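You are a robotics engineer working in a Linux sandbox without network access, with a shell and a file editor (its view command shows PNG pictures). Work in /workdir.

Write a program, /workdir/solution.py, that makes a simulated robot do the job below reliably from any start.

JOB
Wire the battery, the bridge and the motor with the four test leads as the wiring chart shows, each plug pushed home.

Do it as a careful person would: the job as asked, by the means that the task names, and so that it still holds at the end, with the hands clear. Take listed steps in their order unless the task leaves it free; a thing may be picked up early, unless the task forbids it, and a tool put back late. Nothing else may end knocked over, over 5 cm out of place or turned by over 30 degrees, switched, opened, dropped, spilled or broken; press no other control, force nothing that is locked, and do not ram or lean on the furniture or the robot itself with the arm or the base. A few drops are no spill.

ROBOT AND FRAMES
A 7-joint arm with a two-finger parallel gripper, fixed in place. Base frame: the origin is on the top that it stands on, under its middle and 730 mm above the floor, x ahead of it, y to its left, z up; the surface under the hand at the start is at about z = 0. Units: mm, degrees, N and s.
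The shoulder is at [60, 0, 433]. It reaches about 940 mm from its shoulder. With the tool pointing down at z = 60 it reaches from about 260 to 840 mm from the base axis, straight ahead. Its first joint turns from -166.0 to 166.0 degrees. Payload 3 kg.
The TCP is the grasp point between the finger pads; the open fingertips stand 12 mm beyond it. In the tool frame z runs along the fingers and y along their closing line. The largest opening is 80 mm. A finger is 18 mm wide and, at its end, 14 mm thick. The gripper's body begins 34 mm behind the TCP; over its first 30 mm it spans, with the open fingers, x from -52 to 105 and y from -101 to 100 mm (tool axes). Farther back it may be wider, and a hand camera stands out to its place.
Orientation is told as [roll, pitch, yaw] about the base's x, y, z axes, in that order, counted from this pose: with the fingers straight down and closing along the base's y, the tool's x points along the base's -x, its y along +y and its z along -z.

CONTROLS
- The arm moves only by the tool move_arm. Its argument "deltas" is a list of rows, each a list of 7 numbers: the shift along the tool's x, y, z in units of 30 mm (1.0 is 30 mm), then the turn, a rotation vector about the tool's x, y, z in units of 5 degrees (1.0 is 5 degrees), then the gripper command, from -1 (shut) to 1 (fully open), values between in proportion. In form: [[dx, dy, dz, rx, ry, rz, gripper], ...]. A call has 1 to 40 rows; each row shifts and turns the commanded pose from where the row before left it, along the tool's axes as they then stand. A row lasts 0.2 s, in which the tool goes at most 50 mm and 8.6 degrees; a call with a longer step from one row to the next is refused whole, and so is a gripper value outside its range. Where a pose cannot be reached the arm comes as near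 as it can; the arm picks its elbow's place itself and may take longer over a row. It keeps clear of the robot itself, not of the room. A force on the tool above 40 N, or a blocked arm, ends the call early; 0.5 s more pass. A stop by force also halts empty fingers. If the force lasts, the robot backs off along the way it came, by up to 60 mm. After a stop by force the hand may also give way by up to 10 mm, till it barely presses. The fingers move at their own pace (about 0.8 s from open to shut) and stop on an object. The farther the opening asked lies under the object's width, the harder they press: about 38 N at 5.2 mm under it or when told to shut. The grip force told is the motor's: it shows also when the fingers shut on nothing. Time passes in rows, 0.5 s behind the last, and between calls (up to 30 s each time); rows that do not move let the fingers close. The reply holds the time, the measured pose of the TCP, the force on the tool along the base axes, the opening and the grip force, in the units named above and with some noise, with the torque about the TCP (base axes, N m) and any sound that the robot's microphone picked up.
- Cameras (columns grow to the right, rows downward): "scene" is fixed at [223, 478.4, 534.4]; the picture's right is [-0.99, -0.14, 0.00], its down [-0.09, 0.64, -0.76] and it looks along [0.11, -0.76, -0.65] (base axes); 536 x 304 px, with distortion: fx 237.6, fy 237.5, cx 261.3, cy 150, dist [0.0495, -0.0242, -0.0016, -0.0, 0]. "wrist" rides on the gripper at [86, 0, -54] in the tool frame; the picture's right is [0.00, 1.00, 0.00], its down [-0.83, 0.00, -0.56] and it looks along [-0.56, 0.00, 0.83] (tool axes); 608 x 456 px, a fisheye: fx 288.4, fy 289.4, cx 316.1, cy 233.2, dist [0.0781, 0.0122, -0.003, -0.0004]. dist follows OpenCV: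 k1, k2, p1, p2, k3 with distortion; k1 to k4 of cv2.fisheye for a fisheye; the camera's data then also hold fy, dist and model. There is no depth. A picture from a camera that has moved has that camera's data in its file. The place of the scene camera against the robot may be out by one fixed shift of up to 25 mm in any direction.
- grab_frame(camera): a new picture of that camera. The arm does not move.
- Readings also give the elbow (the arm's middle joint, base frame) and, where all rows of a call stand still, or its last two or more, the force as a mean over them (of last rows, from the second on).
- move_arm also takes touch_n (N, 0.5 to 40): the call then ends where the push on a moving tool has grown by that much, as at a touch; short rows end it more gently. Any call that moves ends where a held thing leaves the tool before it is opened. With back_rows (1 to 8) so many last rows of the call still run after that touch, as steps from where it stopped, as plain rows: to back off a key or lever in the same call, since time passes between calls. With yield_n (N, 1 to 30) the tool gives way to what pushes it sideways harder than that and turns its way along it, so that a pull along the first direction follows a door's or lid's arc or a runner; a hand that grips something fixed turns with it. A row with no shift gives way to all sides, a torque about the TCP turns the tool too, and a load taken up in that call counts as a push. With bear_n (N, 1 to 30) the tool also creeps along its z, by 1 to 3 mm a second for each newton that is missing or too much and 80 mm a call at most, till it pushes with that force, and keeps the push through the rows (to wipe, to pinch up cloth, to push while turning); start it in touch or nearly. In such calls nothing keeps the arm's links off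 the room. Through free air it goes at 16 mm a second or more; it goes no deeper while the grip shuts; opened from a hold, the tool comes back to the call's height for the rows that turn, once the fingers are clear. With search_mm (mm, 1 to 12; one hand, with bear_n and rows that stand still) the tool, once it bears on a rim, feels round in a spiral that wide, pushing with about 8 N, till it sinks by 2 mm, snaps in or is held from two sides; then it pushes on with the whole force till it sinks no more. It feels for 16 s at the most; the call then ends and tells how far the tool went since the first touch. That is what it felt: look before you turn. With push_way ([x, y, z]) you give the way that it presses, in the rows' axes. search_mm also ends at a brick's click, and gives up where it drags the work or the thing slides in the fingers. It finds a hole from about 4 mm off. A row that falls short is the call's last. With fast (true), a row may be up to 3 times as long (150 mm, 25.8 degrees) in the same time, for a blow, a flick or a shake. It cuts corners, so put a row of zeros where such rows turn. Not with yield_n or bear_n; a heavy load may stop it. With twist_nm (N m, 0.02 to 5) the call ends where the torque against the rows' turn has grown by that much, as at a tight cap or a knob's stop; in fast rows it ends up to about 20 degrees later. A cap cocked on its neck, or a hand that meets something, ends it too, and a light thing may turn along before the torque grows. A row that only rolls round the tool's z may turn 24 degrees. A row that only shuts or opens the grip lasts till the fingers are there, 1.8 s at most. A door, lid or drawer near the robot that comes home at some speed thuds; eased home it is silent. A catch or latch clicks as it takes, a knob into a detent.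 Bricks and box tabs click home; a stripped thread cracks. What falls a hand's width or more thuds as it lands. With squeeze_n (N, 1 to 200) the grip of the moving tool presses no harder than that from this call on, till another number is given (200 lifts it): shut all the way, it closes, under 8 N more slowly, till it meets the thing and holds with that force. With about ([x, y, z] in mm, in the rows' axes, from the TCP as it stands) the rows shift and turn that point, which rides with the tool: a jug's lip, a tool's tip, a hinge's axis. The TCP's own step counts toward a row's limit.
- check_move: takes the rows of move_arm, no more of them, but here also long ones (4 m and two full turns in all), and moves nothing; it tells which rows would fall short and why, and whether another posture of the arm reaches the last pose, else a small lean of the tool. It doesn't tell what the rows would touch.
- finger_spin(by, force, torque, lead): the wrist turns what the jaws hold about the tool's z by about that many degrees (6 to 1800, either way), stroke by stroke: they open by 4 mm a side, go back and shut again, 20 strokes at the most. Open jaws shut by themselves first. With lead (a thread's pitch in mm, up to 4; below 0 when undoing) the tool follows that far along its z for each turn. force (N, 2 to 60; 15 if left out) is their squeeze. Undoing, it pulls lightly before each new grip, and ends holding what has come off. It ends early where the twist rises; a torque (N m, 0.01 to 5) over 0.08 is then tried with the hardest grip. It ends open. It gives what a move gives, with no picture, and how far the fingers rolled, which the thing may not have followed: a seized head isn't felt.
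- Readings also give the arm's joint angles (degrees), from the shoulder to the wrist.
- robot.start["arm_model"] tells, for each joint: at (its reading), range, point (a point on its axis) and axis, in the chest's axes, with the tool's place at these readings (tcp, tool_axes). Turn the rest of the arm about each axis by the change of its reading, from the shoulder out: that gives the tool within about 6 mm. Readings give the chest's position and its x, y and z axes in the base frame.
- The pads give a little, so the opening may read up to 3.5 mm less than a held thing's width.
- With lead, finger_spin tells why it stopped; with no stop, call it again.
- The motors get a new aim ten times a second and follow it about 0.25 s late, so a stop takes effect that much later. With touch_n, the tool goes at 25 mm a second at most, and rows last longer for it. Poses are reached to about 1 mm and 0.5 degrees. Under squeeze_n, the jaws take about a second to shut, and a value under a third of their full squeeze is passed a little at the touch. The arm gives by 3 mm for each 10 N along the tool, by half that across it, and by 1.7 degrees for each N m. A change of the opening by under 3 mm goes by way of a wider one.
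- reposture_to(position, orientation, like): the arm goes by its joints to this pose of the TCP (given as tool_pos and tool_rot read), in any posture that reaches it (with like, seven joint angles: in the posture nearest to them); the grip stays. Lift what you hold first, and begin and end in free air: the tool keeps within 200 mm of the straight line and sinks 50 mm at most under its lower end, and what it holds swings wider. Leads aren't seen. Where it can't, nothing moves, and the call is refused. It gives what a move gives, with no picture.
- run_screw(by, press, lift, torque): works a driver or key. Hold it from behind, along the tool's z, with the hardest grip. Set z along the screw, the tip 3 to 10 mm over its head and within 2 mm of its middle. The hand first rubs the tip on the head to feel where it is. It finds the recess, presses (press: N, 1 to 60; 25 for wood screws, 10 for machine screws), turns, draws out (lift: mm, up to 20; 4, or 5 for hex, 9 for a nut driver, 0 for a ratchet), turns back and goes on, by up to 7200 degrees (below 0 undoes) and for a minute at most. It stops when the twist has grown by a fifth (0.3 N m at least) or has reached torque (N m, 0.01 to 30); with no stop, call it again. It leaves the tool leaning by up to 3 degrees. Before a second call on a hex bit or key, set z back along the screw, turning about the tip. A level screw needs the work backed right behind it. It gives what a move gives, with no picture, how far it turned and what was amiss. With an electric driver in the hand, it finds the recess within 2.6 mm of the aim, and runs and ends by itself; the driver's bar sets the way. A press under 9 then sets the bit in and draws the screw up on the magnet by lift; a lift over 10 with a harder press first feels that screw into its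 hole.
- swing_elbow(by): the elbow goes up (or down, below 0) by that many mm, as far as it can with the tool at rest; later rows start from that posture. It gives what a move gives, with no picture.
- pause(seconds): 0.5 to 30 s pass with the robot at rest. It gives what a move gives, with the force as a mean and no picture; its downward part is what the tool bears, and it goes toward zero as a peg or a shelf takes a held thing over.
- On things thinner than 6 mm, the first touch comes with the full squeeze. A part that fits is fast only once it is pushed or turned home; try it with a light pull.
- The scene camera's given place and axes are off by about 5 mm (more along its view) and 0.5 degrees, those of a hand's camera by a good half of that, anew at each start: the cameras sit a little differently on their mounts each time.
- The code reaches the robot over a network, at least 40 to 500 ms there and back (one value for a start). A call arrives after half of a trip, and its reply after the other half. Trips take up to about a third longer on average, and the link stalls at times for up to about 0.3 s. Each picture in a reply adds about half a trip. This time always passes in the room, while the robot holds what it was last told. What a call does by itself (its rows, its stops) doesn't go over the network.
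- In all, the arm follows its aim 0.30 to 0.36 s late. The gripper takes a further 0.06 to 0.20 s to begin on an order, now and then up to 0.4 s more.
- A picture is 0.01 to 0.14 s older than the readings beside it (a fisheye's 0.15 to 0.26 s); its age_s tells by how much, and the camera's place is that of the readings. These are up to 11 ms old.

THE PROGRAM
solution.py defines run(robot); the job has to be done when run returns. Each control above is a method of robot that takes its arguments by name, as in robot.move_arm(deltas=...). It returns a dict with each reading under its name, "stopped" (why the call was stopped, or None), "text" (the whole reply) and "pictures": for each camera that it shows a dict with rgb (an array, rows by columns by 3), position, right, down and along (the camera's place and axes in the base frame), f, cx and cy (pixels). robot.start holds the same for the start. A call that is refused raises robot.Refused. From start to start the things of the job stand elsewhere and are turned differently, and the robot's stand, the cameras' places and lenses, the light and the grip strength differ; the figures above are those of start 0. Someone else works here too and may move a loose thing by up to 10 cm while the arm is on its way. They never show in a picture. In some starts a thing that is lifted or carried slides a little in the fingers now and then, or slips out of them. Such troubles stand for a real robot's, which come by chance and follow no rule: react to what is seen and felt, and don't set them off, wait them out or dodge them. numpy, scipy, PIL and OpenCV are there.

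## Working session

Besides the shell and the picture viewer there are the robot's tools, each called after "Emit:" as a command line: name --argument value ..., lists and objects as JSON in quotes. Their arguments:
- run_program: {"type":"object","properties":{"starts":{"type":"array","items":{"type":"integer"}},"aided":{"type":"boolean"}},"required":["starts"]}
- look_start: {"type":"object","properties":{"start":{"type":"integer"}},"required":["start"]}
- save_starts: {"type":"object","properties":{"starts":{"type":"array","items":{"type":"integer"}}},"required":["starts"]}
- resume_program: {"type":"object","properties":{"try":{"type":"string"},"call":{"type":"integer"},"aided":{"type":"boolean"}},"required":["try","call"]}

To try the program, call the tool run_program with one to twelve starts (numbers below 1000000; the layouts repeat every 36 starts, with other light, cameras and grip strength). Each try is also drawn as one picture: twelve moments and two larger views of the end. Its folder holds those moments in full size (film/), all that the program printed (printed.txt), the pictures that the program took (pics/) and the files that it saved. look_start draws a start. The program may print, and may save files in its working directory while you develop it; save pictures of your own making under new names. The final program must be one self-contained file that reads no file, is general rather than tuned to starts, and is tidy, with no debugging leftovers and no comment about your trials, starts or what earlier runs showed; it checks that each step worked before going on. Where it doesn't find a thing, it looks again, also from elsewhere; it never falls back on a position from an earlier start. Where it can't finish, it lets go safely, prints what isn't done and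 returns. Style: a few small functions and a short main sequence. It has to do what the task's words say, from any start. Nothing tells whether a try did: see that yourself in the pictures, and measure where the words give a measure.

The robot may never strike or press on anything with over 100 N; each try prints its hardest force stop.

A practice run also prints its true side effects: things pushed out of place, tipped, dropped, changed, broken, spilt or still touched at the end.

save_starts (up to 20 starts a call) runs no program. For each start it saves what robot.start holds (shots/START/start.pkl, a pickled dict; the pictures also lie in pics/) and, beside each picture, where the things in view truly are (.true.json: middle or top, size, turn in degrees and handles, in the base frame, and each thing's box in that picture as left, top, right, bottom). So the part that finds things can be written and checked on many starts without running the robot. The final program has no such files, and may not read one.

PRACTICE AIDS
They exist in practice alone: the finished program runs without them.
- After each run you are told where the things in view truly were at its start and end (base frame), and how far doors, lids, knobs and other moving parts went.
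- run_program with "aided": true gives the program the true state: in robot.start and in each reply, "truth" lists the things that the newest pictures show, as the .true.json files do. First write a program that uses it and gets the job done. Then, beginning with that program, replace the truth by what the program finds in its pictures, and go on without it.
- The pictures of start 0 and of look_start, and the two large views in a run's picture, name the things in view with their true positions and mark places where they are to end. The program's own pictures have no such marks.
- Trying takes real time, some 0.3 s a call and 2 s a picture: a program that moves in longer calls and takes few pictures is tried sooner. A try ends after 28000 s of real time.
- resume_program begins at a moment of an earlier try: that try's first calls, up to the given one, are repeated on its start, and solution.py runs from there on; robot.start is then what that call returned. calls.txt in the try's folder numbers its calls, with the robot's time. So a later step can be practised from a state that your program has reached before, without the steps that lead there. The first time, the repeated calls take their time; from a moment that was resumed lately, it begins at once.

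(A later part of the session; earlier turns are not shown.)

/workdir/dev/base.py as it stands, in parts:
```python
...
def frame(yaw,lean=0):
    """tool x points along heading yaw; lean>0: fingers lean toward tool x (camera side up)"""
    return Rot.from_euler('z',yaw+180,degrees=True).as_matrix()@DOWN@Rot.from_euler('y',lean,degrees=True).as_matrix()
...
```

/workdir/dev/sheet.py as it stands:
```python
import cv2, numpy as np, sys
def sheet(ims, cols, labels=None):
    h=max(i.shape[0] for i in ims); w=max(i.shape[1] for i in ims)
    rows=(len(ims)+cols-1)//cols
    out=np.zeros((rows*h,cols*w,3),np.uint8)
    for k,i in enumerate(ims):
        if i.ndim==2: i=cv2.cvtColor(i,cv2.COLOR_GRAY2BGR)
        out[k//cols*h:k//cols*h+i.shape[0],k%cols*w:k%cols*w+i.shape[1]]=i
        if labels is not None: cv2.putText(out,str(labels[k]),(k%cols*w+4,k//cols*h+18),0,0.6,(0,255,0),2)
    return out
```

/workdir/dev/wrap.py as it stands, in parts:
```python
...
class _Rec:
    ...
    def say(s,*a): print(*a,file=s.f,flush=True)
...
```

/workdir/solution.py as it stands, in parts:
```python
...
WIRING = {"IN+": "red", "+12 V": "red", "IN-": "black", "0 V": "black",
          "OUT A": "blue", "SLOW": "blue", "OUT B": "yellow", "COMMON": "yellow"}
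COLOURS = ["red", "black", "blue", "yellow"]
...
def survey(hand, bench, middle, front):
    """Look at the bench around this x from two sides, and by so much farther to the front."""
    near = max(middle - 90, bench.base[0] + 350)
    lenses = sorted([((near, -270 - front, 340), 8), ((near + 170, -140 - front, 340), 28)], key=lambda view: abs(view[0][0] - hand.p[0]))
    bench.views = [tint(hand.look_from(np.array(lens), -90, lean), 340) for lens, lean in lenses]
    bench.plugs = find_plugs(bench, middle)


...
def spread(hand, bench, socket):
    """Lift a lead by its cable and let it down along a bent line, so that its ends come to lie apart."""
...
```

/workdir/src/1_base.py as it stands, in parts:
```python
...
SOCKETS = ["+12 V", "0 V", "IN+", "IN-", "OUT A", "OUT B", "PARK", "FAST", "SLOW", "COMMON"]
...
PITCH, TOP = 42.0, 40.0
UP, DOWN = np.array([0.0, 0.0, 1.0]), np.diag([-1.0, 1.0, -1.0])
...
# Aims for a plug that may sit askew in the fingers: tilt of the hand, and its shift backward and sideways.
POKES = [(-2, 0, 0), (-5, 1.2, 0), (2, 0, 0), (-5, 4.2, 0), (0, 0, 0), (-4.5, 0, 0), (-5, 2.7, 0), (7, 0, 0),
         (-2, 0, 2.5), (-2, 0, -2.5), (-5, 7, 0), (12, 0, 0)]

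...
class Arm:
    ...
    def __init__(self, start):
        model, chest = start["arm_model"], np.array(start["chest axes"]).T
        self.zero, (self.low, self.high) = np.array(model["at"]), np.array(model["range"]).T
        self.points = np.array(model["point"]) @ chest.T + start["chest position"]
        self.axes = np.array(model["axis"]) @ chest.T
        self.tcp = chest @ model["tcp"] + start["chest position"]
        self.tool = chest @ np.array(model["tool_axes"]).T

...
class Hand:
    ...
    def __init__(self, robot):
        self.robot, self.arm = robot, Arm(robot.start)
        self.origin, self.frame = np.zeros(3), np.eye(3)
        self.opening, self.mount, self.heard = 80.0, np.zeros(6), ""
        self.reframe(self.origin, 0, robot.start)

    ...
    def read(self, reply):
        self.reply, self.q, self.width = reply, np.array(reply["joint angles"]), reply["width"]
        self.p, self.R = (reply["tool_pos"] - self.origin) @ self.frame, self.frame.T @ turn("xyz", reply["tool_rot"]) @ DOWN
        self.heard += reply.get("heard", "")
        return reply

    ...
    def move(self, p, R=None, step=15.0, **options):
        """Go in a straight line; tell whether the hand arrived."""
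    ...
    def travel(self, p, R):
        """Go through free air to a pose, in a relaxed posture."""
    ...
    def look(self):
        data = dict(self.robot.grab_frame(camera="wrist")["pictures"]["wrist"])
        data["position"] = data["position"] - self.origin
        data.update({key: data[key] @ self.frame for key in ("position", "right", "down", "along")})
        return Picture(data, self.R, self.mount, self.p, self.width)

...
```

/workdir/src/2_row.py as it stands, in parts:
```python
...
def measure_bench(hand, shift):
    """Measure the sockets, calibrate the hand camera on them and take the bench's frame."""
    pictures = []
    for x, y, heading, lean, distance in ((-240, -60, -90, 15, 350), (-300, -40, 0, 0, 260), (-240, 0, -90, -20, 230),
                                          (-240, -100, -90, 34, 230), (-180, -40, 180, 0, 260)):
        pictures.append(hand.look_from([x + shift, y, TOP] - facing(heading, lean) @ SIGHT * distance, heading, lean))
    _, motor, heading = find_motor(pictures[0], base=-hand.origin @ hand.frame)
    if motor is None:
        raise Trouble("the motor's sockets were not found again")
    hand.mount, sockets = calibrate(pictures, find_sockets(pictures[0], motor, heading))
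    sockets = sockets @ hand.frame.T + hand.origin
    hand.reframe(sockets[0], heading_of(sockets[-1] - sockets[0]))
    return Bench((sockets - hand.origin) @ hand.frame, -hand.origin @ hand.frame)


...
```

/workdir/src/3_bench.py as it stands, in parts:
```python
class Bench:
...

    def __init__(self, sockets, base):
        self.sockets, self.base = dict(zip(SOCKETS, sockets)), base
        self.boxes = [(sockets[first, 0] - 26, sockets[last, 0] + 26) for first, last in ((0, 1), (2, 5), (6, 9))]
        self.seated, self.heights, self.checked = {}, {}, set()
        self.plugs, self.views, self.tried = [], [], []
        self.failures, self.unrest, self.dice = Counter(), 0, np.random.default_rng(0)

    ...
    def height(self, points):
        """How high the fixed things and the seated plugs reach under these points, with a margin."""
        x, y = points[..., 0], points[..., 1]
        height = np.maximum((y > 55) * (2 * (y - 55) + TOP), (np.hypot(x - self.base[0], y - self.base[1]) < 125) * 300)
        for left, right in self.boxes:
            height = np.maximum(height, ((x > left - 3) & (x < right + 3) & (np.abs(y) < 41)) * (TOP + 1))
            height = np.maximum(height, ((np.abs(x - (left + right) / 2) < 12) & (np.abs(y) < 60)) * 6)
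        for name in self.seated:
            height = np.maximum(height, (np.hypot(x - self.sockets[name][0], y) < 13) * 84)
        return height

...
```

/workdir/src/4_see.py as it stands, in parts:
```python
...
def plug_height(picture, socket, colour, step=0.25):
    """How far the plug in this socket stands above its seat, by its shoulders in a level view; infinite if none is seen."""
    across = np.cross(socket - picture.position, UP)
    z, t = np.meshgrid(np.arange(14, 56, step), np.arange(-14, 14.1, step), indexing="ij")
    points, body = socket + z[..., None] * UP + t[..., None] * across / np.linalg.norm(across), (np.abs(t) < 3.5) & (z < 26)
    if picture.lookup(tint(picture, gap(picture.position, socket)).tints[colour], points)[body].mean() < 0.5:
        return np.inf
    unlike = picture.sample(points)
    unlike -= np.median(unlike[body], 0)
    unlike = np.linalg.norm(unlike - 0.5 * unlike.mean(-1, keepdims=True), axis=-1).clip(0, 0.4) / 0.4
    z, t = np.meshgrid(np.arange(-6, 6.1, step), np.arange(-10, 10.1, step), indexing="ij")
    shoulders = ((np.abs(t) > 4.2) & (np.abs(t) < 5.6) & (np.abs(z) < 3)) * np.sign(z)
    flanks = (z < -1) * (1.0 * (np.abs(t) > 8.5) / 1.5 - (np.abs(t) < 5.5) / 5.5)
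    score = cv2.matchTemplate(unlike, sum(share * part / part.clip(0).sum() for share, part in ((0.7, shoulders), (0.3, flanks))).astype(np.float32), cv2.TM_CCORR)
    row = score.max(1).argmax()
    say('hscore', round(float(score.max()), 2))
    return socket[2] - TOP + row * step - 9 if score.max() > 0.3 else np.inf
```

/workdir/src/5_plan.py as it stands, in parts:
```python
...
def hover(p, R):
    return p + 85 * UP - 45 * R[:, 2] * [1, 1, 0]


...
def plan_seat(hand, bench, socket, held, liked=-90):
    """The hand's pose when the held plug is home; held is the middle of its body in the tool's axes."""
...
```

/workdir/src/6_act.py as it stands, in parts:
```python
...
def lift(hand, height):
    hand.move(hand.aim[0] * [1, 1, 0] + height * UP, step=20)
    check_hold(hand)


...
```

```bash
cd /workdir; cat src/6_act.py; cat src/stub.py; cat dev/wrap.py; cat dev/build.sh
```

```text
def check_hold(hand):
    if hand.width < 8:
        raise Trouble("the plug is not in the fingers")


def take(hand, bench, plug, manner):
    """Look at a lying plug from close by, grip it, and return its middle in the tool's axes.

    A grip that is too wide is tried higher up, above a cable; if it stays so, the plug lies on its edge.
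    """
    bench.tried.append(plug)
    p, R, opening = grip_pose(plug, *manner)
    hand.travel(hover(p, R), R)
    hand.grip(opening)
    p, R, _ = grip_pose(look_closely(hand, plug), *manner)
    if not hand.move(p + 25 * UP, R) or (not hand.move(p, step=2.5, touch_n=5) and hand.p[2] > p[2] + 3.5):
        raise Trouble("something is in the fingers' way")
    hand.grip(0)
    for rise in (4, 2):
        if hand.width > 13:
            say('wide', hand.width)
            hand.grip(opening)
            hand.move(p + rise * UP)
            hand.grip(0)
    if not 8 < hand.width < 17.5:
        raise Trouble("the fingers did not close on the plug")
    hand.look()  # dbg
    return (8 * way(heading_of(hand.R[:, 0])) + (max(plug.centre[2], hand.width / 2) - hand.p[2]) * UP) @ hand.R


def lift(hand, height):
    hand.move(hand.aim[0] * [1, 1, 0] + height * UP, step=20)
    check_hold(hand)


def lay_down(hand, place, manner):
    """Bring the held plug down pin first, so that its lead trails behind it, and let go."""
    p, R, _ = grip_pose(place, manner[0], 0, *manner[2:])
    hand.travel(hover(p, R), R)
    hand.move(p - 25 * place.axis + 50 * UP)
    hand.move(p - 8 * place.axis + 14 * UP)
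    hand.move(p + UP, step=2.5, touch_n=4)
    hand.grip(26)
    hand.move(hover(p, R))


def front_line(hand, bench, socket):
    """The direction from a socket to a clear place in front of it, nearly a lead's length away."""
    front = Plug(WIRING[socket], bench.sockets[socket] + 350 * way(-98), way(-98), 1)
    return free_place(hand, bench, front, bench.sockets[socket], [350]).axis


def pinch(hand, p, R):
    """Feel for the bench beside a cable and pinch it; of two that cross there, the upper one."""
    hand.travel(hover(p, R), R)
    hand.grip(14)
    hand.look()  # dbg
    hand.move(p + 15 * UP)
    hand.move(p - 5 * UP, step=2.5, touch_n=4)
    for level in hand.p + np.outer([4.5, 0.8], UP):
        hand.grip(14)
        hand.move(level)
        hand.grip(0)
        say('pinch', hand.p.round(1), hand.width)
        if hand.width > 1:
            return
    raise Trouble("the cable is not in the fingers")


def spread(hand, bench, socket):
    """Lift a lead by its cable and let it down along a bent line, so that its ends come to lie apart."""
    pinch(hand, *plan_pinch(hand, bench, WIRING[socket]))
    line, foot = front_line(hand, bench, socket), bench.sockets[socket] * [1, 1, 0]
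    hand.move(hand.p + 200 * UP, step=20)
    hand.travel(foot + 330 * line + 440 * UP, facing(-90))
    hand.move(foot + 330 * line + 320 * UP)
    hand.move(foot + 150 * line + 110 * UP)
    hand.move(foot + 150 * line + [110, 0, 16], step=10, touch_n=8)
    let_go(hand, bench, socket)
    bench.note_failure(socket)


def lay_out(hand, bench, socket, held):
    """Lift the whole lead by the held plug, let its other end down far in front, and drag it low to the socket.

    The lead is then taut, and with the hand turned it passes beside the fingers, not under the plug. Return the hand's pose for home.
    """
    line = front_line(hand, bench, socket)
    p, R = plan_seat(hand, bench, socket, held, heading_of(line) + 50)
    say('lay out', round(heading_of(line)), round(heading_of(R[:, 0])))
    far = (p + 465 * line) * [1, 1, 0]
    lift(hand, 220)
    hand.travel(far + 440 * UP, R)
    hand.move(far + 310 * UP)
    hand.move(p + 200 * line + 110 * UP, step=20)
    hand.travel(*hand.aim)
    hand.move(p + 110 * line + 28 * UP)
    hand.move(p + 15 * line + 26 * UP, step=5, touch_n=10)
    return p, R


def carry(hand, bench, socket, held):
    """Bring the second plug of a lead over its socket; after a failure from higher up, so that the lead falls otherwise."""
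    p, R = plan_seat(hand, bench, socket, held)
    lift(hand, 130)
    hand.travel(hover(p, R) + 45 * bench.unrest * UP, R)
    hand.move(p + [0, 12 * bench.unrest, 60 + 45 * bench.unrest])
    hand.move(p + [0, 12 * bench.unrest, 36])
    return p, R


def brush(hand, p, R, start):
    """Feel for the box's top and skim the pin around the socket, to brush leads aside. Return p at the height that was felt."""
    ring = p + 10 * np.array([way(start + angle) for angle in range(0, 406, 18)])
    hand.move(ring[0] + 24 * UP, R, step=4, touch_n=8)
    hand.look()  # dbg
    hand.move(ring[0] + 8 * UP, step=1.2, touch_n=4)
    felt = (hand.p[2] - p[2] - 15) * UP
    check_hold(hand)
    ok = hand.follow(ring + felt + 16.3 * UP, touch_n=8)
    say('brush', round(felt[2], 1), '' if ok else 'stopped')
    return p + felt.clip(-3, 4)


def poke(hand, p, R, tilt, back, aside):
    """Lower the held plug gently, and push it on if its pin finds the hole; tell whether it went in."""
    aim = p - back * way(heading_of(R[:, 0])) + aside * R[:, 1]
    hand.move(aim + 20 * UP, R @ turn("y", tilt), step=2.5, touch_n=15)
    aim -= ((hand.p - hand.aim[0]) * [1, 1, 0]).clip(-1.5, 1.5)
    if tilt == -2 and aside == 0: hand.look()  # dbg
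    hand.heard = ""
    hand.move(aim + 18.5 * UP)
    hand.move(aim + 6 * UP, step=1.2, touch_n=6)
    first = hand.p[2] - p[2]  # dbg
    if hand.p[2] < p[2] + 12.8:
        hand.move(hand.aim[0] - 20 * UP, step=1.2, touch_n=20)
    say('push', tilt, back, aside, round(first, 1), round(hand.p[2] - p[2], 1), hand.heard)
    check_hold(hand)
    entered = hand.p[2] < p[2] + 7
    if not entered:
        hand.move(aim + 21 * UP, step=8)
    return entered


def press_home(hand, p, R):
    """If the plug has stuck short of home, let the socket set it upright, grip it anew and push harder."""
    depth = hand.p[2] - p[2]
    if depth > 1.5 or "snap" not in hand.heard:
        hand.grip(22)
        hand.move(p + max(depth, 0) * UP, R, step=3, touch_n=8)
        hand.grip(0)
        hand.move(p - 8 * UP, step=1.2, touch_n=28)
        say('harder', round(hand.p[2] - p[2], 1), hand.heard)


def viewpoint(p, R):
    return p + 70 * way(heading_of(R[:, 0])) + 35 * UP


def plug_in(hand, bench, socket, held):
    """Bring the held plug to its socket, push it home, let go and draw back to the viewpoint."""
    p, R = (carry if bench.anchor(WIRING[socket]) else lay_out)(hand, bench, socket, held)
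    for n, aim in enumerate(POKES):
        if n % 4 == 0:
            home = brush(hand, p, R, -70 + 30 * n + 100 * bench.whim())
        if poke(hand, home, R, *aim):
            break
    else:
        raise Trouble("the plug did not go in")
    press_home(hand, home, R)
    hand.grip(22)
    bench.seated[socket] = p, R
    hand.move(viewpoint(p, R), R, step=8)


def revisit(hand, p, R):
    if gap(hand.p, viewpoint(p, R)) > 5:
        hand.travel(hover(viewpoint(p, R), R), R)
    hand.move(viewpoint(p, R), R)


def replug(hand, bench, socket):
    """Take a plug out of its socket and put it in anew."""
    bench.note_failure(socket)
    del bench.seated[socket]
    p, R = bench.seated[socket] = plan_seat(hand, bench, socket, HELD)
    bench.checked.discard(socket)
    revisit(hand, p, R)
    hand.grip(24)
    if not hand.move(p + UP, step=3, touch_n=8):
        hand.move(viewpoint(p, R), step=8)
        raise Trouble(f"the plug in {socket} cannot be reached")
    hand.grip(0)
    if hand.width > 8:
        hand.move(p + 28 * UP, step=3)
        check_hold(hand)
    del bench.seated[socket]
    check_hold(hand)
    plug_in(hand, bench, socket, HELD)


def inspect(hand, bench, socket):
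    """See that a plug stands as low as the others, in more views if in doubt. One that does not is put in anew."""
    p, R = bench.seated[socket]
    usual, margin = np.median([*bench.heights.values(), 0]), 1.2 + 1 / (1 + len(bench.heights))
    revisit(hand, p, R)
    heights = []
    for aside in (0, -18, 18, -36, 36):
        if aside:
            hand.move(viewpoint(p, R) + aside * R[:, 1], step=8)
        heights.append(plug_height(hand.look(), bench.sockets[socket], WIRING[socket]))
        height = np.median([h for h in heights if abs(h - usual) < 5] or [np.inf])
        if height < usual + margin - (aside == 0) * 0.4:
            break
    say('height', socket, np.round(heights, 1), round(usual, 1))
    hand.move(hover(*hand.aim))
    if height < usual + margin:
        bench.heights[socket] = height
        bench.checked.add(socket)
    else:
        say('TROUBLE high')
        replug(hand, bench, socket)


def work_on(hand, bench, socket):
    """Look at the bench and take the next step for this socket: plug a plug in, lay one ready, or lay its lead out anew."""
    colour, anchor = WIRING[socket], bench.anchor(WIRING[socket])
    survey(hand, bench, (170 if colour in ("red", "black") else 330) + 60 * (bench.whim() - bench.whim()), 50 if anchor and bench.failures[socket] % 2 == 0 else 0)
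    say('plugs', *[f"{t.colour[:3]}{np.round(t.centre).astype(int)}{heading_of(t.axis):.0f}/{t.score:.2f}" for t in bench.plugs])
    plugs = [plug for plug in bench.plugs if plug.colour == colour and plug.score > (0.55, 0.65, 0.8)[bench.failures[socket] % 3]]
    nothing = (np.inf, None, None, None)
    flat = [plug for plug in plugs if plug.centre[2] < 8.5 and abs(plug.axis[2]) < 0.12]
    cost, manner, plug, *_ = min([nothing] + [(*plan_grip(hand, bench, plug, LEANING), plug) for plug in flat], key=lambda plan: plan[0])
    if cost < 8:
        say('pick', plug.centre.round(), round(heading_of(plug.axis)), manner[1], manner[4], round(cost, 1))
        return plug_in(hand, bench, socket, take(hand, bench, plug, manner))
    cost, manner, place, plug = min([nothing] + [(*plan_shift(hand, bench, plug), plug) for plug in plugs], key=lambda plan: plan[0])
    if cost < 14:
        say('shift', np.round(plug.centre), round(heading_of(plug.axis)), '->', place.centre.round(), round(heading_of(place.axis)), manner, round(cost, 1))
        take(hand, bench, plug, manner)
        lift(hand, 90)
        return lay_down(hand, place, manner)
    if not bench.failures[socket]:
        raise Trouble(f"no loose {colour} plug was found within reach")
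    say('rescue')
    return replug(hand, bench, anchor) if anchor else spread(hand, bench, socket)


def let_go(hand, bench, socket):
    """Lay a plug that is still held on the bench, and raise the open hand."""
    if hand.opening == 0 and hand.width > 1 and hand.p[2] > 30:
        hand.move(hand.p * [1, 1, 0] + max(130, hand.p[2]) * UP)
        tail = bench.sockets[bench.anchor(WIRING[socket]) or socket]
        try:
            lay_down(hand, free_place(hand, bench, Plug(WIRING[socket], hand.p, UP, 1), tail, range(200, 281, 20)), LEANING[0])
        except Trouble:
            hand.move(hand.p * [1, 1, 0] + 16 * UP, step=4, touch_n=4)
    hand.grip(30)
    hand.move(hand.p * [1, 1, 0] + max(150, hand.p[2]) * UP)


def wire_up(hand, bench):
    """Go on until each socket has been seen to hold its plug, or too much has failed."""
    bench.checked.clear()
    for _ in range(70):
        todo = [name for name in WIRING if name not in bench.checked]
        if not todo or sum(bench.failures.values()) > 16:
            return
        if hand.reply["clock"] > 1250: return  # dbg
        socket = min(todo, key=lambda name: bench.failures[name] // 5)
        bench.unrest = min(bench.failures[socket], 2)
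        if socket not in bench.seated or socket in bench.heights: say('==', socket)  # dbg
        try:
            (inspect if socket in bench.seated else work_on)(hand, bench, socket)
        except (Trouble, hand.robot.Refused):
            import sys; say('TROUBLE', sys.exc_info()[1])  # dbg
            bench.note_failure(socket)
            let_go(hand, bench, socket)


def run(robot):
    hand = Hand(robot)
    bench = find_bench(hand)
    if bench is None:
        print("Not done: the sockets were not found, so no lead is plugged in.")
        return
    wire_up(hand, bench)
    if len(bench.checked) == len(WIRING):
        wire_up(hand, bench)
    hand.move(hand.p * [1, 1, 0] + max(220, hand.p[2]) * UP)
    hand.grip(80)
    hand.look_from(np.array([260, -160, 380]), -90, 10)  # dbg
    for socket, colour in WIRING.items():
        if socket not in bench.checked:
            print(f"Not done: no {colour} plug was seen to be home in {socket}.")


_look = Hand.look
def _look2(hand):
    picture = _look(hand)
    hand.robot.log[-1][1].update(origin=hand.origin, frame=hand.frame, mount=hand.mount)
    return picture
Hand.look = _look2
_find = find_plugs
def find_plugs(bench, middle):
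    ROBOT[0].log[-1][1].update(sockets=np.array(list(bench.sockets.values())), seated=set(bench.seated))
    return _find(bench, middle)
ROBOT = []
_run0 = run
def run(robot):
    ROBOT[:] = [robot]
    _run0(robot)


import pickle as _pk, time as _tm
class _Rec:
    def __init__(s, r): s.r=r; s.start=r.start; s.Refused=r.Refused; s.log=[('start',{},r.start)]; s.f=open('trace.txt','w'); s.t=_tm.time()
    def say(s,*a): print(*a,file=s.f,flush=True)
    def __getattr__(s,n):
        def call(**k):
            try: r=getattr(s.r,n)(**k)
            except s.Refused as e:
                s.say(n,'REFUSED',e); raise
            s.log.append((n,k,r))
            o={a:b for a,b in k.items() if a not in('deltas','position','orientation','like')}
            if 'tool_pos' in r: s.say(f"{len(s.log)-1} {r['clock']} {n[:4]}{len(k.get('deltas',[])) or ''} {o or ''} {r['tool_pos']} {r['tool_rot']} F{r['wrist_force']} w{r['width']}/{r['gripper_force']:.0f} q{np.round(r['joint angles']).astype(int).tolist()} {(r['stopped'] or '')[:70]}".replace(', ',','), {a:b for a,b in r.items() if a not in s.start and 'joints allow' not in a and 'stops so' not in a} or '')
            else: s.say(len(s.log)-1,n,o or '',r['text'][:150])
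            return r
        return call
_run=run
def run(robot):
    global say
    r=_Rec(robot); say=r.say
    try: _run(r)
    finally:
        r.say('real',_tm.time()-r.t)
        _pk.dump(r.log,open('log.pkl','wb'))
cd /workdir/src; cat [0-9]_*.py stub.py ../dev/wrap.py > ../solution.py; python -m py_compile ../solution.py
```

```bash
cd /workdir; ls; ls -d */020* 2>/dev/null | head; cat dev/tr.py; cat dev/r2.py; cat dev/t2.py
```

```text
__pycache__
dev
pics
runs
shots
solution.py
src
start0
runs/020_start14
runs/020_start17
runs/020_start24
runs/020_start25
runs/020_start26
runs/020_start31
runs/020_start33
runs/020_start35
runs/020_start5
runs/020_start6
import sys,re
# condensed trace: only blocks that are not plain successes, unless -a
every='-a' in sys.argv
for r in [a for a in sys.argv[1:] if a!='-a']:
    print('---',r); blocks=[]; n='0'
    for l in open(f'/workdir/runs/{r}/trace.txt'):
        l=l.strip()
        if l[:1].isdigit():
            n=l.split()[0]
            if 'stopped' in l and 'changed by as much' not in l and blocks: blocks[-1].append('!'+n+l[l.index('] ',l.index(' q[')):][1:45])
            continue
        l=re.sub(r'np.float64|(?<=\.\d\d)\d+|\.(?=[ \]])','',l); l=re.sub(r' +',' ',l).replace('[ ','[').replace(' ]',']').replace(', ',',')
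        if l.startswith('=='): blocks.append([f'{n}{l[2:]}'])
        elif blocks and not l.startswith(('plugs','hscore')) and not (l.startswith('close') and float(l.split()[-1])>.75 and not every): blocks[-1].append(l.replace('TROUBLE','T:').replace('push 0 0 0','push').replace('height ','h '))
    for b in blocks:
        t='|'.join(b)
        if every or 'T:' in t or '!' in t or 'harder' in t or 'rescue' in t or 'wide' in t or t.count('push')>2: print(t[:420])
from rd import *
lay=pickle.load(open('lay.pkl','rb'))
X=np.array([0,42,168,210,252,294,408,450,492,534.])
class F(Hand):
    def __init__(s,st,o,h): s.arm=Arm(st); s.origin,s.frame=o,turn('z',h)
for s,(o,h,T) in lay.items():
    st=pickle.load(open(f'../shots/{s}/start.pkl','rb')); hand=F(st,o,h)
    bench=Bench(np.c_[X,0*X,0*X+40],-o@hand.frame); bench.clutter=lambda *a:0
    bench.plugs=[Plug(c,p*[1,1,0]+6*UP,way(a),1) for c,p,a in T]; out=[]
    for p in bench.plugs:
        if gap(p.centre,bench.base)<380 or gap(p.centre,bench.base)>680:
            out.append(f'{p.colour[:3]}{gap(p.centre,bench.base):.0f}:{plan_grip(hand,bench,p,LEANING)[0]:.0f}/{plan_shift(hand,bench,p)[0]:.0f}')
    if out: print(s,*out)
from tp import *
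class Fake(Hand):
    def __init__(s,run):
        log=load(run); s.arm=Arm(log[0][2]); k=[k for n,k,r in log if 'sockets' in k][0]; s.origin,s.frame=k['origin'],k['frame']
if __name__=='__main__':
  for run in sys.argv[1:]:
    hand=Fake(run); bench,mid=next(surveys(run)); bench.plugs=find_plugs(bench,mid)
    for p in bench.plugs:
        t=time.time(); a=plan_pick(hand,bench,p,p); t1=time.time()
        try: pl=free_place(hand,bench,p,p.centre-130*p.axis,range(130,271,20))
        except Trouble: print(p.colour,p.centre.round(),round(heading_of(p.axis)),a,'no place',[(round(hand.posture(*leaning_grip(p,s)[:2])[1],1),bench.is_clear(*leaning_grip(p,s),p)) for s in (-24,-12,0,12,24)]); continue
        t2=time.time(); b=plan_shift(hand,bench,p,pl); t3=time.time()
        print(p.colour,p.centre.round(),round(heading_of(p.axis)),a,pl.centre.round(),round(heading_of(pl.axis)),b,np.round([t1-t,t2-t1,t3-t2],1))
```

```bash
cd /workdir; cat runs/020_*/trace.txt | grep '^height' | awk '{print $0}' | sed 's/height [^[]*\[//' | tr -d ']' | awk '{print $1}' | sort -n | uniq -c | tr '\n' ';'; echo; cat runs/020_*/trace.txt | grep '^push' | awk '{print $2,$3,$4,$5,$6,$7}' | sort -k1,3 -k4n | awk '{printf "%s,%s,%s:%s>%s%s  ", $1,$2,$3,$4,$5,($6==""?"":"s")}'; cat dev/top.py dev/top2.py; cat dev/rd.py
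```

```text
      1 -9.;      1 -3.6;      1 -2.2;      1 -1.9;      2 -1.8;      1 -1.5;      5 -1.3;      8 -1.2;      2 -1.1;     13 -1.;      1 -0.9;      9 -0.8;     15 -0.7;     11 -0.6;     18 -0.5;     12 -0.4;     10 -0.3;     19 -0.2;     20 -0.1;      4 0.;      1 inf;      8 0.1;      8 0.2;      1 0.3;      3 0.4;      1 0.5;      1 0.6;      1 0.7;      3 0.8;      1 1.2;      1 1.4;      2 2.8;      2 3.;
-2,0,-2.5:14.6>14.6  -2,0,0:6.8>0.4s  -2,0,0:7.1>0.5s  -2,0,0:7.1>0.5s  -2,0,0:7.1>0.6s  -2,0,0:7.1>0.8s  -2,0,0:7.1>0.8s  -2,0,0:7.1>0.9s  -2,0,0:7.1>1.0s  -2,0,0:7.2>0.5s  -2,0,0:7.2>0.7s  -2,0,0:7.2>0.7s  -2,0,0:7.2>0.7s  -2,0,0:7.2>0.8s  -2,0,0:7.2>0.8s  -2,0,0:7.3>-4.6s  -2,0,0:7.3>0.6s  -2,0,0:7.3>0.7s  -2,0,0:7.3>0.7s  -2,0,0:7.3>0.9s  -2,0,0:7.4>0.7s  -2,0,0:7.4>1.1s  -2,0,0:7.4>3.1s  -2,0,0:7.5>0.6s  -2,0,0:7.5>0.6s  -2,0,0:7.5>0.6s  -2,0,0:7.5>0.6s  -2,0,0:7.5>0.7s  -2,0,0:7.5>0.7s  -2,0,0:7.5>0.9s  -2,0,0:7.6>0.7s  -2,0,0:7.6>0.7s  -2,0,0:7.6>0.9s  -2,0,0:7.6>0.9s  -2,0,0:7.6>0.9s  -2,0,0:7.7>0.9s  -2,0,0:7.7>0.9s  -2,0,0:7.7>0.9s  -2,0,0:7.7>0.9s  -2,0,0:7.8>0.4s  -2,0,0:7.8>0.5s  -2,0,0:7.8>0.8s  -2,0,0:8.0>0.4s  -2,0,0:8.0>0.9s  -2,0,0:8.1>0.7s  -2,0,0:8.1>0.9s  -2,0,0:8.1>2.9  -2,0,0:8.2>1.0s  -2,0,0:8.4>0.5s  -2,0,0:8.5>0.6s  -2,0,0:8.7>0.8s  -2,0,0:9.0>0.8s  -2,0,0:9.1>0.5s  -2,0,0:9.1>0.6s  -2,0,0:9.2>0.5s  -2,0,0:10.1>0.5s  -2,0,0:11.8>0.7s  -2,0,0:12.6>0.6s  -2,0,0:12.6>0.8s  -2,0,0:12.7>3.4s  -2,0,0:12.8>12.8  -2,0,0:12.9>12.9  -2,0,0:13.0>13.0  -2,0,0:13.1>13.1  -2,0,0:13.1>13.1  -2,0,0:13.2>13.2  -2,0,0:13.3>13.3  -2,0,0:13.3>13.3  -2,0,0:13.3>13.3  -2,0,0:13.3>13.3  -2,0,0:13.4>13.4  -2,0,0:13.4>13.4  -2,0,0:13.4>13.4  -2,0,0:13.5>13.5  -2,0,0:13.5>13.5  -2,0,0:13.5>13.5  -2,0,0:13.6>13.6  -2,0,0:13.6>13.6  -2,0,0:13.6>13.6  -2,0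,0:13.7>13.7  -2,0,0:13.7>13.7  -2,0,0:13.8>13.8  -2,0,0:13.9>13.9  -2,0,0:14.0>14.0  -2,0,0:14.1>14.1  -2,0,0:14.1>14.1  -2,0,0:14.2>14.2  -2,0,0:14.3>14.3  -2,0,0:14.3>14.3  -2,0,0:14.5>14.5  -2,0,0:14.6>14.6  -2,0,0:14.6>14.6  -2,0,0:14.6>14.6  -2,0,0:14.6>14.6  -2,0,0:14.6>14.6  -2,0,0:14.6>14.6  -2,0,0:14.6>14.6  -2,0,0:14.7>14.7  -2,0,0:14.7>14.7  -2,0,0:14.8>14.8  -2,0,0:14.8>14.8  -2,0,0:14.8>14.8  -2,0,0:15.0>15.0  -2,0,2.5:14.0>14.0  -4.5,0,0:13.9>13.9  -5,1.2,0:6.9>0.4s  -5,1.2,0:7.0>0.4s  -5,1.2,0:7.1>0.0s  -5,1.2,0:7.1>0.4s  -5,1.2,0:7.3>0.3s  -5,1.2,0:7.3>0.4s  -5,1.2,0:7.5>0.8s  -5,1.2,0:7.6>0.7s  -5,1.2,0:8.5>0.5s  -5,1.2,0:8.6>0.5s  -5,1.2,0:9.0>0.5s  -5,1.2,0:9.5>3.0  -5,1.2,0:12.5>0.6s  -5,1.2,0:12.9>12.9  -5,1.2,0:13.6>13.6  -5,1.2,0:13.7>13.7  -5,1.2,0:13.7>13.7  -5,1.2,0:13.7>13.7  -5,1.2,0:13.7>13.7  -5,1.2,0:13.7>13.7  -5,1.2,0:13.8>13.8  -5,1.2,0:13.8>13.8  -5,1.2,0:13.8>13.8  -5,1.2,0:13.8>13.8  -5,1.2,0:13.8>13.8  -5,1.2,0:13.8>13.8  -5,1.2,0:13.9>13.9  -5,1.2,0:13.9>13.9  -5,1.2,0:13.9>13.9  -5,1.2,0:13.9>13.9  -5,1.2,0:13.9>13.9  -5,1.2,0:14.0>14.0  -5,1.2,0:14.0>14.0  -5,1.2,0:14.0>14.0  -5,1.2,0:14.0>14.0  -5,1.2,0:14.0>14.0  -5,1.2,0:14.0>14.0  -5,1.2,0:14.1>14.1  -5,1.2,0:14.1>14.1  -5,1.2,0:14.1>14.1  -5,1.2,0:14.2>14.2  -5,1.2,0:14.2>14.2  -5,1.2,0:14.8>14.8  -5,2.7,0:14.0>14.0  -5,4.2,0:8.5>1.8s  -5,4.2,0:11.8>3.5  -5,4.2,0:13.8>13.8  -5,4.2,0:13.8>13.8  -5,4.2,0:13.8>13.8  -5,4.2,0:14.0>14.0  -5,4.2,0:14.0>14.0  -5,4.2,0:14.0>14.0  -5,4.2,0:14.0>14.0  -5,4.2,0:14.1>14.1  -5,4.2,0:14.1>14.1  -5,4.2,0:14.1>14.1  -5,4.2,0:14.5>14.5  -5,7,0:14.0>14.0  0,0,0:7.2>0.7s  0,0,0:7.3>0.8s  0,0,0:7.4>1.2s  0,0,0:7.5>1.1s  0,0,0:7.7>0.5s  0,0,0:7.7>0.8s  0,0,0:7.8>1.0s  0,0,0:7.8>1.2s  0,0,0:7.9>0.7s  0,0,0:9.7>0.8s  0,0,0:13.3>13.3  12,0,0:16.3>16.3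  2,0,0:7.2>1.2s  2,0,0:7.4>0.8s  2,0,0:7.4>1.6s  2,0,0:7.5>1.0s  2,0,0:7.5>1.4s  2,0,0:7.8>0.9s  2,0,0:7.9>1.3s  2,0,0:7.9>1.3s  2,0,0:8.0>1.3s  2,0,0:8.1>1.4s  2,0,0:8.1>1.5s  2,0,0:8.2>1.4s  2,0,0:8.3>1.4s  2,0,0:8.3>1.5s  2,0,0:8.3>3.2  2,0,0:8.4>1.4s  2,0,0:8.6>1.3s  2,0,0:13.1>13.1  2,0,0:13.1>13.1  2,0,0:13.6>13.6  2,0,0:13.7>13.7  2,0,0:13.8>13.8  2,0,0:13.9>13.9  2,0,0:14.0>14.0  2,0,0:14.0>14.0  2,0,0:14.1>14.1  2,0,0:14.8>14.8  2,0,0:15.0>15.0  2,0,0:15.0>15.0  2,0,0:15.3>15.3  7,0,0:15.7>15.7  from rd import *
# rectified top views of the row at the first survey before given sockets
tiles=[];lab=[]
for run in sys.argv[2:]:
    P={p.i:p for p in shots(run)}; tr=open(f'/workdir/runs/{run}/trace.txt').read().split('\n')
    for s in sys.argv[1].split(','):
        ks=[k for k,l in enumerate(tr) if l=='== '+s]
        g=[int(l.split()[0]) for l in tr[ks[0]:ks[0]+12] if 'grab_frame' in l][:2] if ks else []
        if not g: tiles.append(np.zeros((180,450,3),np.uint8)); lab.append(''); continue
        x0={'0 V':-40,'OUT B':200,'COMMON':260,'IN-':-40,'OUT A':100}[s]
        x,y=np.meshgrid(np.arange(x0,x0+300,2/3),np.arange(60,-60,-2/3)); pts=np.stack([x,y,0*x+40],-1)
        p=min((P[i] for i in g),key=lambda p:p.lookup(hand_mask(p).astype(np.float32),pts).mean())
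        tiles.append(p.lookup(bgr(p),pts)); lab.append(run[9:]+'/'+str(p.i))
cv2.imwrite('a.png',sheet(tiles,4,lab))
from rd import *
# the held plug's view just before the first poke at given sockets
tiles=[];lab=[]
for s in sys.argv[1].split(','):
  for run in sys.argv[2:]:
    P={p.i:p for p in shots(run)}; tr=open(f'/workdir/runs/{run}/trace.txt').read().split('\n')
    ks=[k for k,l in enumerate(tr) if l=='== '+s]; k=next(k for k in range(ks[0],len(tr)) if tr[k].startswith('brush'))
    i=next(int(l.split()[0]) for l in tr[k::-1] if 'grab_frame' in l)
    tiles.append(cv2.resize(bgr(P[i],.6)[120:340,120:520],None,fx=.95,fy=.95)); lab.append(run[9:]+s)
cv2.imwrite('a.png',sheet(tiles,4,lab))
import pickle, sys, numpy as np, cv2
sys.path.insert(0,'/workdir/dev')
from sheet import sheet
import glob
def lib():
    import types
    m=types.ModuleType('lib'); m.say=lambda *a:None
    exec(''.join(open(f).read() for f in sorted(glob.glob('/workdir/src/[0-9]_*.py'))),m.__dict__)
    return m
L=lib(); globals().update({k:v for k,v in L.__dict__.items() if not k.startswith('__')})
def load(run): return pickle.load(open(f'/workdir/runs/{run}/log.pkl','rb'))
def shots(run):
    out=[]; log=load(run); info=[k for n,k,r in log if 'sockets' in k]
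    for i,(n,k,r) in enumerate(log):
        if 'tool_pos' in r: last=r
        if n=='grab_frame' and 'wrist' in r['pictures'] and 'frame' in k:
            o,F=k['origin'],k['frame']; d=dict(r['pictures']['wrist']); d['position']=d['position']-o
            d.update({key:d[key]@F for key in ('position','right','down','along')})
            p=Picture(d,F.T@turn('xyz',last['tool_rot'])@DOWN,k['mount'],(last['tool_pos']-o)@F,last['width']); p.i=i; p.k=k; p.run=run
            p.true=[Plug(t['name'].split()[0],(np.array(t['centre'])-o)@F-2*way(t['yaw']+90)@F,way(t['yaw']+90)@F,t['tilt']) for t in r.get('truth') or [] if 'plug' in t['name']]
            p.truth=r.get('truth'); out.append(p)
    return out
def bgr(p,g=0.75): return (255*(p.rgb[...,::-1]/255)**g).astype(np.uint8)
def contact(run,ids=None,cols=4,s=0.65,name='/workdir/dev/a.png'):
    P=[p for p in shots(run) if ids is None or p.i in ids]
    cv2.imwrite(name,sheet([cv2.resize(bgr(p),None,fx=s,fy=s,interpolation=cv2.INTER_AREA) for p in P],cols,[p.i for p in P]))
```

```bash
cd /workdir; python - <<'E'
import re
def sub(f,a,b):
    s=open(f).read(); assert s.count(a)==1,(f,a,s.count(a)); open(f,'w').write(s.replace(a,b))
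sub('src/1_base.py','''POKES = [(-2, 0, 0), (-5, 1.2, 0), (2, 0, 0), (-5, 4.2, 0), (0, 0, 0), (-4.5, 0, 0), (-5, 2.7, 0), (7, 0, 0),
         (-2, 0, 2.5), (-2, 0, -2.5), (-5, 7, 0), (12, 0, 0)]''','''POKES = [(0, 0, 0), (-3.5, 0, 0), (3.5, 0, 0), (-5, 1.2, 0), (-2, 0, 0), (2, 0, 0), (-5, 3.4, 0), (7, 0, 0),
         (0, 0, 2.2), (0, 0, -2.2), (-5, 6, 0), (11, 0, 0)]''')
sub('src/6_act.py','''step=1.2, touch_n=6)
    first''','''step=1.2, touch_n=9)
    first''')
sub('src/6_act.py','p[2] + 12.8:','p[2] + 12:')
sub('src/6_act.py','if tilt == -2 and aside == 0: hand.look()','if tilt == 0 and aside == 0: hand.look()')
sub('src/6_act.py','step=1.2, touch_n=20)','step=1.2, touch_n=20)')
sub('src/6_act.py','''    """Bring the second plug of a lead over its socket; after a failure from higher up, so that the lead falls otherwise."""
    p, R = plan_seat(hand, bench, socket, held)
    lift(hand, 130)
    hand.travel(hover(p, R) + 45 * bench.unrest * UP, R)
    hand.move(p + [0, 12 * bench.unrest, 60 + 45 * bench.unrest])
    hand.move(p + [0, 12 * bench.unrest, 36])
''','''    """Bring the second plug of a lead over its socket; after a failure from higher up, so that the lead falls otherwise.

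    On the way to SLOW the plug comes down in front of the boxes, which keeps its lead off the empty OUT B.
    """
    p, R = plan_seat(hand, bench, socket, held)
    down = p + ([-90, -150, 0] if socket == "SLOW" and not bench.unrest else [0, 12 * bench.unrest, 0])
    lift(hand, 130)
    hand.travel(hover(down, R) + 45 * bench.unrest * UP, R)
    hand.move(down + (60 + 45 * bench.unrest) * UP)
    hand.move(down + 36 * UP)
    hand.move(p + [0, 12 * bench.unrest, 36])
''')
sub('src/2_row.py','-hand.origin @ hand.frame)\n\n\ndef find_bench','-hand.origin @ hand.frame, hand.frame)\n\n\ndef find_bench')
sub('src/3_bench.py','''    def __init__(self, sockets, base):
        self.sockets, self.base = dict(zip(SOCKETS, sockets)), base
''','''    def __init__(self, sockets, base, frame):
        self.sockets, self.base, self.frame = dict(zip(SOCKETS, sockets)), base, frame
''')
sub('src/3_bench.py','''        height = np.maximum((y > 55) * (2 * (y - 55) + TOP), (np.hypot(x - self.base[0], y - self.base[1]) < 125) * 300)
''','''        ahead, left, _ = np.moveaxis((points - self.base) @ self.frame.T, -1, 0)
        robot = np.maximum((np.hypot(ahead, left) < 125) * 300, ((ahead < 160) & (left > -143) & (left < 228)) * 113)
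        height = np.maximum((y > 55) * (2 * (y - 55) + TOP), robot)
''')
sub('src/4_see.py','cv2.matchTemplate(unlike, sum','cv2.matchTemplate(unlike[int(5 / step):], sum')
sub('src/4_see.py','row * step - 9 if','row * step - 4 if')
E
grep -n "Bench(" dev/*.py | head -20
sed -i 's/-o@hand.frame); bench.clutter/-o@hand.frame,hand.frame); bench.clutter/' dev/r2.py; cd dev; time python r2.py
```

```text
dev/ev2.py:6:    run,mid,S,base,seated,V=C[k]; bench=Bench(S,base); bench.seated=dict.fromkeys(seated); bench.views=[]
dev/r2.py:8:    bench=Bench(np.c_[X,0*X,0*X+40],-o@hand.frame); bench.clutter=lambda *a:0
dev/r3.py:5:    hand.origin=np.array([222,-by,0.]); bench=Bench(np.c_[X,0*X,0*X+40],-hand.origin); bench.clutter=lambda *a:0; row=[]
dev/res.py:7:    bench=Bench(np.array({k['sockets'].tolist()}),-hand.origin@hand.frame)
dev/tp.py:8:            S=b.k['sockets']; bench=Bench(S,-b.k['origin']@b.k['frame']); bench.seated=dict.fromkeys(b.k["seated"])
0 red360:4/2
2 bla367:6/2
7 red335:inf/2 red355:inf/2
9 bla377:inf/1
14 red365:6/2 red348:6/2
18 red364:6/2 bla366:inf/3
23 yel689:inf/2
26 blu693:inf/1 blu707:inf/1
30 red342:inf/2 red364:inf/2
34 red320:inf/3 red338:6/2
real	0m30.756s
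user	0m30.141s
sys	0m0.365s
```

```bash
cd /workdir; sed -i 's/bench=Bench(S,base)/bench=Bench(S,base,turn("z",0))/' dev/ev2.py; sed -i "s/bench=Bench(S,-b.k\['origin'\]@b.k\['frame'\])/bench=Bench(S,-b.k['origin']@b.k['frame'],b.k['frame'])/" dev/tp.py
cat > dev/force.py <<'E'

_work = work_on
def work_on(hand, bench, socket):
    chosen = COLOURS[int(round(hand.robot.start["tool_pos"][0] * 10)) % 4]
    if WIRING[socket] == chosen and not hasattr(bench, "forced"):
        bench.forced = True
        survey(hand, bench, 170 if chosen in ("red", "black") else 330, 0)
        say('rescue forced')
        spread(hand, bench, socket)
        bench.failures[socket] = 0
        return
    return _work(hand, bench, socket)
E
cd src; cat [0-9]_*.py stub.py ../dev/force.py ../dev/wrap.py > ../solution.py; python -m py_compile ../solution.py; ls ../runs | sed 's/_start/ /' | awk '$1>=14{a[$1]=a[$1]" "$2} END{for(k in a) print k,a[k]}' | sort
```

```text
014  0 13 19 28 4 9
015  0 13 19 21 27 28 34 4 5 9
016  21 26 28 34
017  26 34
018  26
019  26 34 4
020  14 17 24 25 26 31 33 35 5 6 7 8
```

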